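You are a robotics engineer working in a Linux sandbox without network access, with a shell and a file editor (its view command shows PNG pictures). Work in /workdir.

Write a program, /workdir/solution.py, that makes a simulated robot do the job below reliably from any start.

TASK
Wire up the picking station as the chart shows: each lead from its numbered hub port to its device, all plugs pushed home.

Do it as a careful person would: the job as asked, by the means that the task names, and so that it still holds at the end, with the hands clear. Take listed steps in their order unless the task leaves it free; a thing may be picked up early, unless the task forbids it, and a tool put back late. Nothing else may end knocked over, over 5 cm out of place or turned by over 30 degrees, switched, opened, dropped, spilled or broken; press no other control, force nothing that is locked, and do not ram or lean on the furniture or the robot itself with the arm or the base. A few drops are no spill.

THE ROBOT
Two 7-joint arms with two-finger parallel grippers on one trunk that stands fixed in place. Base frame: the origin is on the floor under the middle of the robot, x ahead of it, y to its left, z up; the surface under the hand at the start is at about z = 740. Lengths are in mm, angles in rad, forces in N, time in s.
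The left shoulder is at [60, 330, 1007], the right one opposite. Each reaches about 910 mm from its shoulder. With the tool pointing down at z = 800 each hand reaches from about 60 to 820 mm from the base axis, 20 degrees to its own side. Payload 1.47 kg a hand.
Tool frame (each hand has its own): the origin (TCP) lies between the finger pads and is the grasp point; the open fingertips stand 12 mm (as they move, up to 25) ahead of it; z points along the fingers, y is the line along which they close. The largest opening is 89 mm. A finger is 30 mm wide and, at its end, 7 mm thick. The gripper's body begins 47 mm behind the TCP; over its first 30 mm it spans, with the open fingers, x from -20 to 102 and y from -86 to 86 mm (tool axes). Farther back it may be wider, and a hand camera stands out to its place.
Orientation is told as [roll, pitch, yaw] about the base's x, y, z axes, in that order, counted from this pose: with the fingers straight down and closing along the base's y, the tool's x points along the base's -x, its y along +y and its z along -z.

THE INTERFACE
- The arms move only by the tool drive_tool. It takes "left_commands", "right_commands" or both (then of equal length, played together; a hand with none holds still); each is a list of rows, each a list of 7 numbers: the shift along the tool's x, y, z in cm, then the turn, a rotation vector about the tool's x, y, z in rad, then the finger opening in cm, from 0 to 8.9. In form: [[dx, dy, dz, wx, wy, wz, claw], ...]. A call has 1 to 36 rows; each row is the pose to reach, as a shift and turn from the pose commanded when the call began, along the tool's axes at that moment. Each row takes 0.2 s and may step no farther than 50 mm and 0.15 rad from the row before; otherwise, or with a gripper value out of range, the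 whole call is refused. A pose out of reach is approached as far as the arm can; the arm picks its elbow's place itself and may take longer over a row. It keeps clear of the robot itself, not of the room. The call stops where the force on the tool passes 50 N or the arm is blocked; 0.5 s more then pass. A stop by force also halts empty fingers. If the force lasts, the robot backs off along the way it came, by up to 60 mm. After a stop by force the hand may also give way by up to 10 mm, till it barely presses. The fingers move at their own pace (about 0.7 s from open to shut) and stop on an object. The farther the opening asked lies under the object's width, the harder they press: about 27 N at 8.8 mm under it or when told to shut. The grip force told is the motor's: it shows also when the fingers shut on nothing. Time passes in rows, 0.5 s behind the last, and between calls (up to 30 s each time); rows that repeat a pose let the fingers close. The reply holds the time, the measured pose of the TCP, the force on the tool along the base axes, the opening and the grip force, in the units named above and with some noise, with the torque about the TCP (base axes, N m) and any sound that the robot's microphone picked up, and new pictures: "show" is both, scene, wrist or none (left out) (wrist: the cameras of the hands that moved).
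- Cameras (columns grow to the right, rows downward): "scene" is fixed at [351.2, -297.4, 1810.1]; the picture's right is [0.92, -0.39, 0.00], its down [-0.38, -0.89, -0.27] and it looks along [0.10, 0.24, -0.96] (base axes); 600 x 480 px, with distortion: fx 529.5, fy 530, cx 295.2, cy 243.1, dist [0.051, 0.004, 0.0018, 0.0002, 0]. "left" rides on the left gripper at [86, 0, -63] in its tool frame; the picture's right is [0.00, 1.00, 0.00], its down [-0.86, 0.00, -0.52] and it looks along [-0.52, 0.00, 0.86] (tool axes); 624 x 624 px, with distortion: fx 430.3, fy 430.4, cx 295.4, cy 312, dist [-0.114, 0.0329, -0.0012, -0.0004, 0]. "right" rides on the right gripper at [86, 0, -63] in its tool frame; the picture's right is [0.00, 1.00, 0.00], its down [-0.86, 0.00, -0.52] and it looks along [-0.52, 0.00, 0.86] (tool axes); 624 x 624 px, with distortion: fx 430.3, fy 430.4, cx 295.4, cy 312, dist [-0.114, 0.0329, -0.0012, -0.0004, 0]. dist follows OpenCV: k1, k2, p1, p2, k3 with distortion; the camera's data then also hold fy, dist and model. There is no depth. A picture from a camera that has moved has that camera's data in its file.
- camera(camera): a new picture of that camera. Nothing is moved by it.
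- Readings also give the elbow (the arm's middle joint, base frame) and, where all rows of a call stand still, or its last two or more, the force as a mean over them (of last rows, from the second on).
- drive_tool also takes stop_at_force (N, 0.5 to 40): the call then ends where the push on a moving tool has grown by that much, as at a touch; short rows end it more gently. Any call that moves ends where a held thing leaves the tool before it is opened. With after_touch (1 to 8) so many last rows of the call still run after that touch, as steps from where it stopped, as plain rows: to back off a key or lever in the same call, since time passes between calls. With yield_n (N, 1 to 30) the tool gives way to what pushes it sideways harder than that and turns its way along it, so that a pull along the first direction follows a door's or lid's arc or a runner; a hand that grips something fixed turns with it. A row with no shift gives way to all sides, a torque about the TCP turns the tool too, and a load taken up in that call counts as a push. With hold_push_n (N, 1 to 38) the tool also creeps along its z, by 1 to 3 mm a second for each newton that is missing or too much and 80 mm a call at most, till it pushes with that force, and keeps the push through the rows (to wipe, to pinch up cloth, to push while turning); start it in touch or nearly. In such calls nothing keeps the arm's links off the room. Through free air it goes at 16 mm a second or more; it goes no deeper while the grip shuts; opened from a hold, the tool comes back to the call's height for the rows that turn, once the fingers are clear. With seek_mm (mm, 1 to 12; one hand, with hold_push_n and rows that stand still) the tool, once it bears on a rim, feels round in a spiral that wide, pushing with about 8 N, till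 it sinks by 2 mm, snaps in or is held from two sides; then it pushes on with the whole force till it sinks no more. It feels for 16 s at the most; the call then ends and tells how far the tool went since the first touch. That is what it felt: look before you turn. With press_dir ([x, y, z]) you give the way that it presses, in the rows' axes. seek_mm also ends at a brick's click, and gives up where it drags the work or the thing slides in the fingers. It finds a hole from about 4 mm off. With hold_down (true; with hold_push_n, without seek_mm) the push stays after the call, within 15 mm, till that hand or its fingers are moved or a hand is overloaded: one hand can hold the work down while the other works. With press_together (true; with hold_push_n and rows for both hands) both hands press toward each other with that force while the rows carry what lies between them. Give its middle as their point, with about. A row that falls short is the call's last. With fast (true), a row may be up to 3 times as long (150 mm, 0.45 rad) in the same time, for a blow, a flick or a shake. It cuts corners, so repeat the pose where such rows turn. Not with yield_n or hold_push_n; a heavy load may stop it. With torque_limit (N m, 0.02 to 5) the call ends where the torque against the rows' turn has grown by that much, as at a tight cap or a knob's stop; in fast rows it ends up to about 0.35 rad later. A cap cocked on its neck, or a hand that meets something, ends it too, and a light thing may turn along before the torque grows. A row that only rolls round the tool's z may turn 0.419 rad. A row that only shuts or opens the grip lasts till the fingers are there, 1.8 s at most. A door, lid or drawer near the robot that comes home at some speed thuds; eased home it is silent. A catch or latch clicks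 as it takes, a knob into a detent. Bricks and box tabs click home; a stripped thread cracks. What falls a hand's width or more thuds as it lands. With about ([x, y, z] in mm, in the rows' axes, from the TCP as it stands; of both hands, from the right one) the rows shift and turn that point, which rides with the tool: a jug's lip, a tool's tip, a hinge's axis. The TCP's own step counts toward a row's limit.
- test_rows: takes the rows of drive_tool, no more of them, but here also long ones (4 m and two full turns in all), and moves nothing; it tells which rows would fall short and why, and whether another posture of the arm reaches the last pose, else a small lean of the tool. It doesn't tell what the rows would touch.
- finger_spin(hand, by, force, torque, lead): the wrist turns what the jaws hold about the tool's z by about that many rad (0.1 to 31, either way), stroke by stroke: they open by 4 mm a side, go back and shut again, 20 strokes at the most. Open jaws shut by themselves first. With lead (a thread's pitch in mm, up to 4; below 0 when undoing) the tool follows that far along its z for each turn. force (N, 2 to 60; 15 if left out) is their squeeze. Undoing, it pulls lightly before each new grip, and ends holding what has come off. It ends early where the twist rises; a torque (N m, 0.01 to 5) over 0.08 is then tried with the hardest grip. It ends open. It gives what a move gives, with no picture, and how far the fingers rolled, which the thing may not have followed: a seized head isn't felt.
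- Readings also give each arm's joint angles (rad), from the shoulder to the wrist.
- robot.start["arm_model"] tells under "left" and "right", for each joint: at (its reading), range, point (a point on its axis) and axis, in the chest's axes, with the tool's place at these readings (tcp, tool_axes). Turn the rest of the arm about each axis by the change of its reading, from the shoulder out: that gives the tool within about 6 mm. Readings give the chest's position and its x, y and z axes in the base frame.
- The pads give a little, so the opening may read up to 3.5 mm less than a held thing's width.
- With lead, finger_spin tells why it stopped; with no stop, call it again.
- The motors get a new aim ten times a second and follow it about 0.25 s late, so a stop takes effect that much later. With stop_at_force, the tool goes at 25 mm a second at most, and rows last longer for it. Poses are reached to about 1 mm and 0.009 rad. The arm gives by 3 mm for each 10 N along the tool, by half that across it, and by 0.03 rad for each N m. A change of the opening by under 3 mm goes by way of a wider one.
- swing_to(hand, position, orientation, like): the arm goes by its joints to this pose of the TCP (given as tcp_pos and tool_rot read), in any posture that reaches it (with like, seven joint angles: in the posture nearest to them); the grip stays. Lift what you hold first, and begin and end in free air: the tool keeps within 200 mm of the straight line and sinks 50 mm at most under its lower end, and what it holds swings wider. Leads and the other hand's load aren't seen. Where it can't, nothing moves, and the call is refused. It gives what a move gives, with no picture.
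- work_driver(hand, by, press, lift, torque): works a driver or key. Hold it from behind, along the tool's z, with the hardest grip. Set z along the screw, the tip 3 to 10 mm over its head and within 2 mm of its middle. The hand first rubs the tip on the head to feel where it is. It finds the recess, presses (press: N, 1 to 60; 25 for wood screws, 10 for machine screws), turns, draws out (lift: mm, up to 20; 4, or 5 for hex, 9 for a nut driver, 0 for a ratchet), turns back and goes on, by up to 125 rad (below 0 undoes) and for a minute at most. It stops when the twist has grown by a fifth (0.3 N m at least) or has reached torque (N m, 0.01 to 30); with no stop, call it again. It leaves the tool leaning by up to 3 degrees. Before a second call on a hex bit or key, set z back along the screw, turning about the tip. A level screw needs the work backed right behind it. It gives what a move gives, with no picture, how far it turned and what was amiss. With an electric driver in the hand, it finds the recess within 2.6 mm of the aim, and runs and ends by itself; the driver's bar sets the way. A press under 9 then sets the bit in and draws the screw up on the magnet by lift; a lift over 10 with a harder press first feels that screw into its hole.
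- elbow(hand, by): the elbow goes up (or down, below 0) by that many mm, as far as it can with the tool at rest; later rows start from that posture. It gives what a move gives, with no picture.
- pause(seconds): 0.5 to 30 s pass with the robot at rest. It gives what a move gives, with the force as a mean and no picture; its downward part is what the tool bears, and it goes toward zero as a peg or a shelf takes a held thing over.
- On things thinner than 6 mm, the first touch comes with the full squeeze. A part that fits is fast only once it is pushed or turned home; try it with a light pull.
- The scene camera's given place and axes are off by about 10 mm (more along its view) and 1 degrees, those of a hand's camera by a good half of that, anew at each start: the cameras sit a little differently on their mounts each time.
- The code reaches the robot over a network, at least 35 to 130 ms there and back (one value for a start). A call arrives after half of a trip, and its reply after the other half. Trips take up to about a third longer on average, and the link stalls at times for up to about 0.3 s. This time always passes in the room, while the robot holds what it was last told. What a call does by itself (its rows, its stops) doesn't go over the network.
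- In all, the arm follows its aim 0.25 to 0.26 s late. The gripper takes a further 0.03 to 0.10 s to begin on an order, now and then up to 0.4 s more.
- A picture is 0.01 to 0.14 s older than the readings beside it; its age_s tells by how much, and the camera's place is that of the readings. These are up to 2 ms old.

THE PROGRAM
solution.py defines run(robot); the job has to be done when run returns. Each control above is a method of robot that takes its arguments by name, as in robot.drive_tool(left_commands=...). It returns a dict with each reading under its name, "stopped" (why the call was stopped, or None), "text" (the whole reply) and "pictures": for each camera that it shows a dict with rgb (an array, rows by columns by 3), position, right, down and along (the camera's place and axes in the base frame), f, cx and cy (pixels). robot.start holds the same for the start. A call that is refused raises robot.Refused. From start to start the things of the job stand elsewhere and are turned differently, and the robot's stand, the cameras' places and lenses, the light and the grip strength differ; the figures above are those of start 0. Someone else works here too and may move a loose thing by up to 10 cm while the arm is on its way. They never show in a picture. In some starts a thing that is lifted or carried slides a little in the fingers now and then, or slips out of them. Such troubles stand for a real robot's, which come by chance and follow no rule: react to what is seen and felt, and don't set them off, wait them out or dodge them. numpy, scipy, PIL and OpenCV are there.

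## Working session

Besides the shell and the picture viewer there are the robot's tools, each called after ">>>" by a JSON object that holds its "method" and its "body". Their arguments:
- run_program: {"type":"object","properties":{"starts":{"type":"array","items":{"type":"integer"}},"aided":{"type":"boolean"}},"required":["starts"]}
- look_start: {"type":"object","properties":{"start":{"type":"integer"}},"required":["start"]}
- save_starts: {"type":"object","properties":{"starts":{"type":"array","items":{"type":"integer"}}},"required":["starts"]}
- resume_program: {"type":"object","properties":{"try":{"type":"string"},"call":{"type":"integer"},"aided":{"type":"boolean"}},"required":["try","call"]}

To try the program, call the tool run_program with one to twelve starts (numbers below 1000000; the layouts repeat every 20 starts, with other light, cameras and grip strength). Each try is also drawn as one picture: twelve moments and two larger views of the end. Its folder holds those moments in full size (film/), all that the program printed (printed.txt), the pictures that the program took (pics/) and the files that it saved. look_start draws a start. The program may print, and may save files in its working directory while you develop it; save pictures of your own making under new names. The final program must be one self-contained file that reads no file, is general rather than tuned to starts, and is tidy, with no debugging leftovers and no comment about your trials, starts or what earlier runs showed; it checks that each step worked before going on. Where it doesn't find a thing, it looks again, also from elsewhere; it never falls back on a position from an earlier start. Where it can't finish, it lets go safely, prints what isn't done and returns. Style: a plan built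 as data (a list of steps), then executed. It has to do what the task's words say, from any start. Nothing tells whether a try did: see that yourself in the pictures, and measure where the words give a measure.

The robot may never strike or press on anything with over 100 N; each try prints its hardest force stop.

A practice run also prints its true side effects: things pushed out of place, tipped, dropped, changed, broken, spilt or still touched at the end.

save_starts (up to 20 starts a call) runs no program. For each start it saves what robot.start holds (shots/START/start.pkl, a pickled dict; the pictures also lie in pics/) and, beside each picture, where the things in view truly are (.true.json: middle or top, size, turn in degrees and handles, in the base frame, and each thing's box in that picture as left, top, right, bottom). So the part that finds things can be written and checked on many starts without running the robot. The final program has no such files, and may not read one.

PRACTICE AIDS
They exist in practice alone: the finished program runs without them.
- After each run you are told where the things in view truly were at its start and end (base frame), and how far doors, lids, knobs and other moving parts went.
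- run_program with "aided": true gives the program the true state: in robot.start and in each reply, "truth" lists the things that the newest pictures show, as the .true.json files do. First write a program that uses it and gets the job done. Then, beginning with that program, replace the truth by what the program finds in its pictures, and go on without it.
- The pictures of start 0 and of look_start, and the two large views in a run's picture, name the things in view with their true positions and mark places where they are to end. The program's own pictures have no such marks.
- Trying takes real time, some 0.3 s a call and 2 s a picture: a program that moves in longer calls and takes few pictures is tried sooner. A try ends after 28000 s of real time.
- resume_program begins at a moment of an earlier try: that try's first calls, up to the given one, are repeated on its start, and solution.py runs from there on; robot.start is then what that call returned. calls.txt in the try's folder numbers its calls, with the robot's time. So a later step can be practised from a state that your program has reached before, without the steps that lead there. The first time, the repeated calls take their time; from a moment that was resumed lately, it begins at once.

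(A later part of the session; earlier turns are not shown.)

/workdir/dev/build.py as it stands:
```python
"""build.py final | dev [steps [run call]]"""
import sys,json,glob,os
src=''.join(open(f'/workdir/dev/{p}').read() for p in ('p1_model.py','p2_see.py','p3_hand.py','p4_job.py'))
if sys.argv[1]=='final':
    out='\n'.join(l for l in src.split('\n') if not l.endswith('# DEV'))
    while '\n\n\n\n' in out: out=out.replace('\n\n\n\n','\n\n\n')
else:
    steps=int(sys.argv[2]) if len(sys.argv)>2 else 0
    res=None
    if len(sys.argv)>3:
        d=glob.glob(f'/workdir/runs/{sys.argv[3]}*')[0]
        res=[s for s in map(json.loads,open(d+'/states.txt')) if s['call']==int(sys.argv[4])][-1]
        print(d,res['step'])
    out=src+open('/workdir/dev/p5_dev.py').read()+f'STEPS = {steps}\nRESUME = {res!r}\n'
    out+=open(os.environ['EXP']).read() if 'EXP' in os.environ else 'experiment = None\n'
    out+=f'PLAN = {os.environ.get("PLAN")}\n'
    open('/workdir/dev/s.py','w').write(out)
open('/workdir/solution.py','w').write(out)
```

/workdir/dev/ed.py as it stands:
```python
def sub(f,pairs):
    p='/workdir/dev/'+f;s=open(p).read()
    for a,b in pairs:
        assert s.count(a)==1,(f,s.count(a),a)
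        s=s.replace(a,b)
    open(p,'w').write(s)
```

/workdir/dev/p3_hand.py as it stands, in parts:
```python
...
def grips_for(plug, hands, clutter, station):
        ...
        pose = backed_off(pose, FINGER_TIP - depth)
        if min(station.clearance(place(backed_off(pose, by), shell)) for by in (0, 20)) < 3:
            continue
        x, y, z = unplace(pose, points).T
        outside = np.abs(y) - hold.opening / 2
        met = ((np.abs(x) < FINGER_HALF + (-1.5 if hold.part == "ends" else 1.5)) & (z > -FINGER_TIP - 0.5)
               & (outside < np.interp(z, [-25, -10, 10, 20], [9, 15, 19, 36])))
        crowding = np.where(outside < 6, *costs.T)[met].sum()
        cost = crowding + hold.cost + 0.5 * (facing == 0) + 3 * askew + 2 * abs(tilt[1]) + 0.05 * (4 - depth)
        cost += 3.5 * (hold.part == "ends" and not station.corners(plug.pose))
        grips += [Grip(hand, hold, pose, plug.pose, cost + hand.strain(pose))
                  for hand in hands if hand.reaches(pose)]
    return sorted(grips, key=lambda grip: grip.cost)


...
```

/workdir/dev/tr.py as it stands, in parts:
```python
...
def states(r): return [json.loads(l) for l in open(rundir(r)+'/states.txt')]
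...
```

```bash
cd /workdir/dev; python3 - <<'E'
from ed import sub
sub('p3_hand.py',[
('''        cost = crowding + hold.cost + 0.5 * (facing == 0) + 3 * askew + 2 * abs(tilt[1]) + 0.05 * (4 - depth)
''','''        cost = crowding + hold.cost + 0.5 * (facing == 0) + 0.05 * (4 - depth)
        cost += (3 + 8 * abs(axes[3])) * askew + 2 * abs(tilt[1])
'''),
])
E
python3 - <<'E'
import json
for s in map(json.loads,open('/workdir/runs/032_start152/states.txt')): print(s['call'],s['step'],end='; ')
E
grep -n "meet the robot" /workdir/runs/032_start152/printed.txt | cut -c1-200 | head -5;  tail -22 /workdir/runs/032_start152/printed.txt | cut -c1-200
```

```text
28 ['make_room', ['yellow']]; 29 ['wire', ['yellow', ['HUB 6', 'SIGNAL LAMP']]]; 62 ['wire', ['white', ['FORCE SENSOR']]]; 78 ['make_room', ['orange']]; 95 ['wire', ['orange', ['HUB 5', 'WRIST CAMERA']]]; 149 ['make_room', ['white']]; 150 ['wire', ['white', ['HUB 4', 'FORCE SENSOR']]]; 163 ['wire', ['blue', ['BIN CAMERA']]]; 179 ['make_room', ['red']]; 180 ['wire', ['red', ['HUB 1', 'GRIPPER DRIVE']]]; 229 ['make_room', ['blue']]; 230 ['wire', ['blue', ['HUB 2', 'BIN CAMERA']]]; 246 ['make_room', ['green']]; 247 ['wire', ['green', ['HUB 3', 'ARM LINK']]]; 415 ['inspect', []]; 423 ['make_room', ['yellow']]; 423 ['wire', ['yellow', ['HUB 6', 'SIGNAL LAMP']]]; 423 ['wire', ['white', ['FORCE SENSOR']]]; 423 ['make_room', ['orange']]; 423 ['wire', ['orange', ['HUB 5', 'WRIST CAMERA']]]; 423 ['make_room', ['white']]; 423 ['wire', ['white', ['HUB 4', 'FORCE SENSOR']]]; 423 ['wire', ['blue', ['BIN CAMERA']]]; 423 ['make_room', ['red']]; 423 ['wire', ['red', ['HUB 1', 'GRIPPER DRIVE']]]; 423 ['make_room', ['blue']]; 423 ['wire', ['blue', ['HUB 2', 'BIN CAMERA']]]; 423 ['make_room', ['green']]; 425 ['wire', ['green', ['HUB 3',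 'ARM LINK']]]; 624 ['inspect', []]; 632 ['make_room', ['yellow']]; 632 ['wire', ['yellow', ['HUB 6', 'SIGNAL LAMP']]]; 632 ['wire', ['white', ['FORCE SENSOR']]]; 632 ['make_room', ['orange']]; 632 ['wire', ['orange', ['HUB 5', 'WRIST CAMERA']]]; 632 ['make_room', ['white']]; 632 ['wire', ['white', ['HUB 4', 'FORCE SENSOR']]]; 632 ['wire', ['blue', ['BIN CAMERA']]]; 632 ['make_room', ['red']]; 632 ['wire', ['red', ['HUB 1', 'GRIPPER DRIVE']]]; 632 ['make_room', ['blue']]; 632 ['wire', ['blue', ['HUB 2', 'BIN CAMERA']]]; 632 ['make_room', ['green']]; 634 ['wire', ['green', ['HUB 3', 'ARM LINK']]]; 675 ['wire', ['green', ['HUB 3', 'ARM LINK']]]; 680 ['inspect', []]; 685 ['inspect', []]; 690 ['make_room', ['yellow']]; 690 ['wire', ['yellow', ['HUB 6', 'SIGNAL LAMP']]]; 690 ['wire', ['white', ['FORCE SENSOR']]]; 690 ['make_room', ['orange']]; 690 ['wire', ['orange', ['HUB 5', 'WRIST CAMERA']]]; 690 ['make_room', ['white']]; 690 ['wire', ['white', ['HUB 4', 'FORCE SENSOR']]]; 690 ['wire', ['blue', ['BIN CAMERA']]]; 690 ['make_room', ['red']]; 690 ['wire', ['red', ['HUB 1', 'GRIPPER DRIVE']]]; 690 ['make_room', ['blue']]; 690 ['wire', ['blue', ['HUB 2', 'BIN CAMERA']]]; 690 ['make_room', ['green']]; 695 ['make_room', ['green']]; 700 ['wire', ['green', ['HUB 3', 'ARM LINK']]]; 705 ['wire', ['green', ['HUB 3', 'ARM LINK']]]; 710 ['inspect', []]; 715 ['inspect', []]; 720 ['park', []]; 726 ['park', []]; 732 ['end', []]; 285:   ! 625 ["right hand out of reach, approached as far as the arm can: row 3 (row 3: the arm would meet the robot's body; short by 9.0 mm and 0.07 rad)"]
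310:   ! 670 ["right hand out of reach, approached as far as the arm can: row 2 (row 2: the arm would meet the robot's body; short by 25.0 mm and 0.0 rad)"]
311:   ! 671 ["right hand out of reach, approached as far as the arm can: row 1 (row 1: the arm would meet the robot's body; short by 23.0 mm and 0.0 rad)"]
313:   ! 672 ["right hand out of reach, approached as far as the arm can: row 1 (row 1: the arm would meet the robot's body; short by 35.0 mm and 0.0 rad)"]
315:   ! 673 ["right hand out of reach, approached as far as the arm can: row 1 (row 1: the arm would meet the robot's body; short by 37.0 mm and 0.0 rad)"]
   ! 722 ["right hand out of reach, approached as far as the arm can: row 1 (row 1: the arm would meet the robot's body; short by 24.0 mm and 0.0 rad)"]
  swing right [ 325.1  -157.9   829.2     0.95   -0.01   -0.22] [-2.1   1.73  1.08  2.96 -1.55  0.82 -2.24]
   ! 723 ["right hand out of reach, approached as far as the arm can: row 1 (row 1: the arm would meet the robot's body; short by 33.0 mm and 0.0 rad)"]
the right hand does not come up from the table
   ! 724 ["right hand out of reach, approached as far as the arm can: row 1 (row 1: the arm would meet the robot's body; short by 37.0 mm and 0.0 rad)"]
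   ! 725 ["right hand out of reach, approached as far as the arm can: row 1 (row 1: the arm would meet the robot's body; short by 23.0 mm and 0.0 rad)"]
  swing right [ 325.1  -157.9   829.2     0.95   -0.01   -0.22] [-2.1   1.73  1.08  2.96 -1.55  0.82 -2.24]
   ! 726 ["right hand out of reach, approached as far as the arm can: row 1 (row 1: the arm would meet the robot's body; short by 35.0 mm and 0.0 rad)"]
the right hand does not come up from the table
== park () call 726 t 1747.5
   ! 727 ["right hand out of reach, approached as far as the arm can: row 1 (row 1: the arm would meet the robot's body; short by 37.0 mm and 0.0 rad)"]
   ! 728 ["right hand out of reach, approached as far as the arm can: row 1 (row 1: the arm would meet the robot's body; short by 23.0 mm and 0.0 rad)"]
  swing right [ 325.1  -157.9   829.2     0.95   -0.01   -0.22] [-2.1   1.73  1.08  2.96 -1.55  0.82 -2.24]
   ! 729 ["right hand out of reach, approached as far as the arm can: row 1 (row 1: the arm would meet the robot's body; short by 35.0 mm and 0.0 rad)"]
the right hand does not come up from the table
   ! 730 ["right hand out of reach, approached as far as the arm can: row 1 (row 1: the arm would meet the robot's body; short by 36.0 mm and 0.0 rad)"]
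   ! 731 ["right hand out of reach, approached as far as the arm can: row 1 (row 1: the arm would meet the robot's body; short by 24.0 mm and 0.0 rad)"]
  swing right [ 325.1  -157.9   829.2     0.95   -0.01   -0.22] [-2.1   1.73  1.08  2.96 -1.55  0.82 -2.24]
   ! 732 ["right hand out of reach, approached as far as the arm can: row 1 (row 1: the arm would meet the robot's body; short by 34.0 mm and 0.0 rad)"]
the right hand does not come up from the table
== end () call 732 t 1752.3
Not done: the green lead is not plugged into ARM LINK
```

```bash
cd /workdir/dev; PLAN='[("park",),("wire","green",("HUB 3","ARM LINK")),("inspect",),("start_over","green"),("wire","green",("HUB 3","ARM LINK")),("inspect",),("park",)]' python3 build.py dev 0 032_start152 726
```

```text
/workdir/runs/032_start152 ['park', []]
```

>>> {"method": "resume_program", "body": {"try": "runs/032_start152", "call": 726}}

```text
start 152: the program ran to its end; ended at 1958 s after 80 calls; force stops 0; side effects: none; picture: runs/038_start152/film.png
truly, at the start (base frame, mm): blue lead middle [376.0, 194.0, 742.0]; blue plug middle [285.0, 114.0, 746.0], turned 144.0 degrees; blue plug middle [320.0, 87.0, 746.0], turned 142.0 degrees; red lead middle [389.0, 269.0, 745.0]; red plug middle [425.0, 151.0, 747.0], turned -152.0 degrees; red plug middle [476.0, 183.0, 747.0], turned -146.0 degrees; green lead middle [378.0, -100.0, 742.0]; green plug middle [322.0, -211.0, 746.0], turned 169.0 degrees; green plug middle [378.0, -224.0, 747.0], turned 167.0 degrees; orange lead middle [402.0, -118.0, 743.0]; orange plug middle [421.0, 2.0, 747.0], turned -20.0 degrees; orange plug middle [461.0, -14.0, 746.0], turned -23.0 degrees; white lead middle [281.0, -418.0, 742.0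]; white plug middle [296.0, -296.0, 746.0], turned -17.0 degrees; white plug middle [338.0, -309.0, 746.0], turned -17.0 degrees; yellow lead middle [422.0, -425.0, 742.0]
truly, at the end (base frame, mm): blue lead middle [458.0, 129.0, 767.0]; blue plug middle [530.0, 285.0, 785.0], turned -90.0 degrees; red lead middle [426.0, 100.0, 757.0]; red plug middle [531.0, 195.0, 785.0], turned -90.0 degrees; green lead middle [448.0, -16.0, 760.0]; green plug middle [532.0, 105.0, 785.0], turned 90.0 degrees; orange lead middle [403.0, -239.0, 754.0]; orange plug middle [531.0, -305.0, 785.0], turned -90.0 degrees; white lead middle [437.0, -258.0, 766.0]; white plug middle [533.0, -395.0, 785.0], turned -90.0 degrees; yellow lead middle [437.0, -350.0, 763.0]; yellow plug middle [531.0, -215.0, 785.0], turned -90.0 degrees; yellow plug middle [531.0, -485.0, 785.0], turned -90.0 degrees
 ('HUB 3', 'ARM LINK')) call 728 t 1755.0
  overview #729 gr[-222.2, -27.3, 6.5]r0.00p0.00h170m0.34
  overview #730 gr[-217.7, -25.3, 6.5]r0.00p0.00h1m0.35
  overview #732 gr[-222.3, -27.4, 6.5]r0.00p0.00h169m0.32
  close #736 gr[-219.2, -25.4, 8.8]r1.55p0.01h167m0.13
  followed 736 {'white': [135], 'orange': [163, 225, 237]} 38.0
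  tug 33.6 right [-84.41 -79.78  25.6 ] [ -93.94 -212.89   39.6 ] -0.6031828016801231
  pinched [ 1.72 -0.94  4.73  0.01 -0.    0.  ] 3.1 [0.6  0.03 1.33]
  tugged [  8.63 108.27   1.33   0.01  -0.    -0.  ] 3.1 [2.  0.4 1.5]
  give way [2.1 1.5 1.6]
   heard 747 pop
  overview #748 gr[-199.0, -30.3, 6.5]r0.00p0.00h171m0.34
  overview #749 gr[-198.9, -30.2, 6.5]r0.00p0.00h172m0.33
  close #753 gr[-196.1, -28.4, 8.4]r-1.57p0.03h169m0.11
  followed 753 {'white': [117]} 24.2
  grip ARM LINK right sides (-6.5, 0) 27.0 [ 353.49 -128.64  769.68    0.     -0.03   -0.2 ] 0.92 2.8 True
  gripped [ 0.21  0.74  0.42  0.    0.   -0.  ] 13.0 [-0.04 -0.03  0.11]
  lay aside at [-196.14  -28.38    6.5 ] 2.9427318369395383 0.95
  overview #766 gr[-193.9, -21.3, 6.5]r0.00p0.00h168m0.12
  close #770 gr[-194.1, -20.9, 6.5]r0.00p0.00h168m0.11
  followed 770 {'white': [116], 'orange': [174]} 28.0
  grip ARM LINK right sides (-6.5, 0) 27.0 [ 356.14 -121.43  767.57    0.      0.     -0.22] 0.95 2.84 True
  gripped [-0.34  0.53  0.13 -0.   -0.    0.  ] 17.3 [-0.22 -0.25  0.11]
   heard 781 snap
  pushed [ 2.42 -0.03  0.2   0.01 -0.01  0.  ] [-1.3  1.  -0.1] snap True
== inspect () call 783 t 1897.2
  inspect {'BIN CAMERA': np.float64(-1.0), 'GRIPPER DRIVE': np.float64(-0.75), 'ARM LINK': np.float64(-1.5)} 785
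  inspect {'HUB 1': np.float64(0.0), 'HUB 2': np.float64(0.0), 'HUB 3': np.float64(0.0)} 787
  inspect {'HUB 6': np.float64(0.25), 'HUB 5': None, 'HUB 4': np.float64(0.5)} 788
HUB 5: there is no plug in HUB 5
  inspect {'SIGNAL LAMP': np.float64(0.0), 'FORCE SENSOR': np.float64(0.0), 'WRIST CAMERA': np.float64(0.25)} 798
== inspect () call 798 t 1937.5
  inspect {'BIN CAMERA': np.float64(-1.0), 'GRIPPER DRIVE': np.float64(-0.75), 'ARM LINK': np.float64(-1.25)} 800
  inspect {'HUB 1': np.float64(0.5), 'HUB 2': np.float64(0.5), 'HUB 3': np.float64(-0.25)} 802
  inspect {'HUB 6': np.float64(0.0), 'HUB 4': np.float64(0.25)} 803
  inspect {'SIGNAL LAMP': np.float64(-0.25), 'FORCE SENSOR': np.float64(-0.25), 'WRIST CAMERA': np.float64(-0.25)} 804
== park () call 804 t 1952.4
== end () call 806 t 1958.3
Not done: the orange lead is not plugged into HUB 5
```

```bash
cd /workdir; head -5 runs/038_start152/printed.txt | cut -c1-220; cat dev/tr.py; cd dev; python3 tr.py 038 727 749 | cut -c1-220
```

```text
== park () call 726 t 1750.1
  swing right [ 382.5  -508.2  1080.8     0.     -0.     -3.14] [-1.48 -0.55  0.73  2.06  0.35  1.51 -0.85]
== wire ('green', ('HUB 3', 'ARM LINK')) call 728 t 1755.0
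  overview #729 gr[-222.2, -27.3, 6.5]r0.00p0.00h170m0.34
  overview #730 gr[-217.7, -25.3, 6.5]r0.00p0.00h1m0.35
"""tr.py RUN first last : trace lines;  pic(run,n) gives the picture of call n"""
import sys,json,glob,os,numpy as np
from PIL import Image
def rundir(r): return sorted(glob.glob(f'/workdir/runs/{r}*'))[0]
def trace(r): return [json.loads(l) for l in open(rundir(r)+'/trace.txt')]
def files(r):
    T=[t for t in trace(r) if t['name']=='camera' or t['opt'].get('show') in('wrist',)]
    F=[f for f in sorted(glob.glob(rundir(r)+'/pics/*.png'),key=lambda f:int(os.path.basename(f).split('_')[0])) if not os.path.basename(f).startswith('000') and 'scene' not in f]
    F=F[len(F)-len(T):] if len(F)>len(T) else F
    return {t['n']:f for t,f in zip(T,F)}
def pic(f):
    j=json.load(open(f[:-4]+'.json'))
    j={k:(np.array(v) if isinstance(v,list) else v) for k,v in j.items()}
    j['rgb']=np.array(Image.open(f).convert('RGB'));return j
def states(r): return [json.loads(l) for l in open(rundir(r)+'/states.txt')]
if __name__=='__main__':
    if sys.argv[1]=='pics':
        F=files(sys.argv[2]);ns=[int(a) for a in sys.argv[4:]];size=int(sys.argv[3])
        import mont
        ns=[min(F,key=lambda k:abs(k-n)) for n in ns]
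        mont.mont([Image.open(F[n]).convert('RGB').rotate(180).resize((size,size),Image.LANCZOS) for n in ns],'/workdir/v/a.png',min(len(ns),max(1,1900//size)),ns)
    else:
      for t in trace(sys.argv[1]):
        if int(sys.argv[2])<=t['n']<=int(sys.argv[3]): print(t['n'],t['side'][0],t['rows'],t['t'],t.get('tcp_pos'),t.get('tool_rot'),'F',t.get('force'),'T',t.get('wrist_torque'),'w',t.get('width'),'el',t.get('elbow'),{k:v for k,v in t['opt'].items() if v!='none'},(t['stopped'] or '')[:60])
727 r 11 1753.2 [382.5, -508.2, 1080.8] [0.0, -0.003, -3.136] F [-0.1, 0.6, 1.0] T [-0.05, 0.07, 0.05] w 21.4 el [85.1, -208.3, 1277.3] {} 
728 r 0 1755.0 [380.9, -510.1, 1079.3] [0.0, -0.001, -3.14] F [-0.2, -0.3, 0.4] T [0.0, 0.01, -0.01] w 21.4 el [9.5, -304.6, 1296.5] {'hand': 'right', 'position': [380.0, -510.0, 1080.0], 'orientation': [0.0, 0.0, -3.141
729 r 12 1758.2 [472.6, -125.1, 1002.2] [0.0, 0.002, -3.138] F [-0.4, -0.2, 0.4] T [0.0, 0.01, -0.02] w 88.0 el [89.5, -304.5, 1304.1] {'show': 'wrist'} 
730 r 2 1759.4 [474.9, -99.2, 1000.5] [0.0, 0.002, 3.137] F [0.1, 0.5, -1.0] T [-0.03, 0.01, 0.03] w 88.0 el [104.4, -305.7, 1300.0] {'show': 'wrist'} 
731 r 6 1761.4 [473.4, -298.0, 998.3] [-0.002, 0.002, 3.135] F [1.2, -0.6, -0.1] T [-0.03, 0.03, -0.01] w 88.0 el [49.6, -304.2, 1302.0] {'show': 'wrist'} 
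732 r 6 1763.5 [473.1, -121.6, 999.3] [0.002, -0.007, -3.138] F [0.8, 0.2, -0.2] T [0.02, -0.01, -0.02] w 88.0 el [91.8, -303.4, 1301.9] {'show': 'wrist'} 
733 r 21 1768.7 [333.1, -74.9, 861.2] [-0.004, 0.0, -0.417] F [0.3, 0.2, 0.2] T [0.01, -0.03, -0.01] w 26.6 el [48.9, -299.7, 1304.2] {} 
734 r 2 1769.8 [329.2, -70.3, 855.6] [0.003, 0.004, -0.291] F [-0.4, 0.2, -0.6] T [-0.01, 0.04, 0.01] w 26.6 el [47.3, -300.4, 1302.3] {'show': 'wrist'} 
735 r 4 1771.3 [377.8, -142.5, 855.5] [-0.002, -0.002, -0.288] F [-0.5, 0.5, -0.2] T [0.0, 0.01, 0.0] w 26.6 el [53.5, -309.2, 1306.1] {'show': 'wrist'} 
736 r 4 1772.8 [295.3, -176.3, 854.5] [0.007, 0.0, -0.288] F [-0.4, 0.6, 0.4] T [-0.04, -0.02, -0.02] w 26.6 el [-47.9, -329.9, 1287.5] {'show': 'wrist'} 
737 r 5 1775.7 [458.0, -178.0, 875.2] [-0.002, 0.0, -0.606] F [1.4, -0.5, -0.6] T [0.04, -0.01, -0.03] w 19.5 el [102.0, -315.2, 1301.7] {} 
738 r 10 1780.1 [457.7, -178.7, 786.2] [-0.002, -0.002, -0.606] F [-0.4, -0.6, 0.9] T [0.0, 0.01, -0.02] w 19.5 el [168.5, -313.7, 1285.5] {'stop_at_force': 10} 
739 r 2 1781.1 [458.9, -178.1, 786.2] [-0.001, -0.002, -0.604] F [-0.6, 0.0, 0.6] T [0.0, 0.02, -0.01] w 19.5 el [168.8, -313.8, 1282.9] {} 
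740 r 2 1782.2 [459.3, -178.4, 785.5] [0.001, 0.002, -0.597] F [-0.3, 0.3, 0.3] T [-0.02, 0.01, 0.01] w 19.5 el [168.9, -311.2, 1285.9] {} 
741 r 5 1783.8 [461.0, -179.8, 769.8] [0.007, -0.002, -0.599] F [0.3, 0.7, 1.1] T [0.05, -0.01, -0.01] w 20.1 el [183.2, -313.7, 1279.7] {'stop_at_force': 4} stopped in row 5 (right hand): the force on the tool changed
742 r 2 1785.1 [461.2, -179.8, 770.4] [0.009, -0.004, -0.599] F [1.4, 0.9, 2.7] T [0.04, -0.09, 0.0] w 3.1 el [180.5, -312.1, 1279.0] {} 
743 r 19 1787.5 [458.6, -203.7, 781.0] [0.007, -0.002, -0.604] F [2.0, 0.4, 1.5] T [0.04, -0.16, 0.0] w 3.1 el [165.9, -317.5, 1286.8] {'stop_at_force': 5} stopped in row 7 (right hand): the force on the tool changed
744 r 3 1788.9 [461.2, -202.6, 774.5] [0.012, -0.007, -0.602] F [2.1, 1.5, 1.6] T [0.03, -0.09, 0.01] w 3.1 el [171.3, -321.5, 1282.5] {'stop_at_force': 3} stopped in row 3 (right hand): the force on the tool changed
745 r 6 1790.7 [470.3, -196.2, 774.2] [0.009, -0.005, -0.602] F [-0.9, -0.2, 0.1] T [0.02, 0.01, 0.0] w 3.1 el [182.5, -318.5, 1275.9] {'stop_at_force': 4} 
746 r 2 1791.9 [469.1, -196.7, 773.4] [0.007, -0.004, -0.602] F [-3.1, -0.1, 0.0] T [-0.04, 0.06, 0.0] w 26.4 el [177.0, -318.7, 1277.9] {} 
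747 r 8 1801.2 [470.1, -196.1, 982.4] [0.009, -0.005, -0.602] F [0.6, -0.5, 0.3] T [0.02, 0.01, 0.0] w 27.2 el [67.6, -309.9, 1305.2] {'stop_at_force': 4} 
748 r 21 1806.0 [473.3, -123.9, 998.1] [0.0, 0.002, -3.14] F [0.6, -0.2, -0.5] T [0.02, 0.0, -0.02] w 88.2 el [89.9, -306.2, 1300.7] {'show': 'wrist'} 
749 r 2 1807.2 [473.9, -99.3, 1000.2] [0.0, 0.002, -3.138] F [-0.5, 0.1, -0.6] T [0.0, 0.01, -0.02] w 88.2 el [102.8, -303.3, 1299.9] {'show': 'wrist'} 
```

```bash
cd /workdir/dev; mkdir -p old22 && cp p*.py old22/; python3 build.py dev; cat res.py
```

```text
"""res.py RUNPREFIX : short overview of oddities per run"""
import sys,glob,re,os
for d in sorted(glob.glob(f'/workdir/runs/{sys.argv[1]}*')):
    L=open(d+'/printed.txt').read().split('\n')
    print('####',os.path.basename(d),[l for l in L if l.startswith('== end')])
    for l in L:
        s=l.strip()
        if not s or re.match(r'(==|overview|close|room|followed|gripped|calibration|station|table|swing|inspect|squared)',s): continue
        if re.match(r'heard \d+ snap$',s) or (s.startswith('pushed') and 'snap' in s) or (s.startswith('grip') and s.endswith('True') and float(s.split()[-3])<4): continue
        s=re.sub(r' +',' ',s); s=re.sub(r'stopped in row \d+ \(\w+ hand\): ','',s); s=re.sub(r'; the commanded pose.*','',s)
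        print('  ',s[:170])
```

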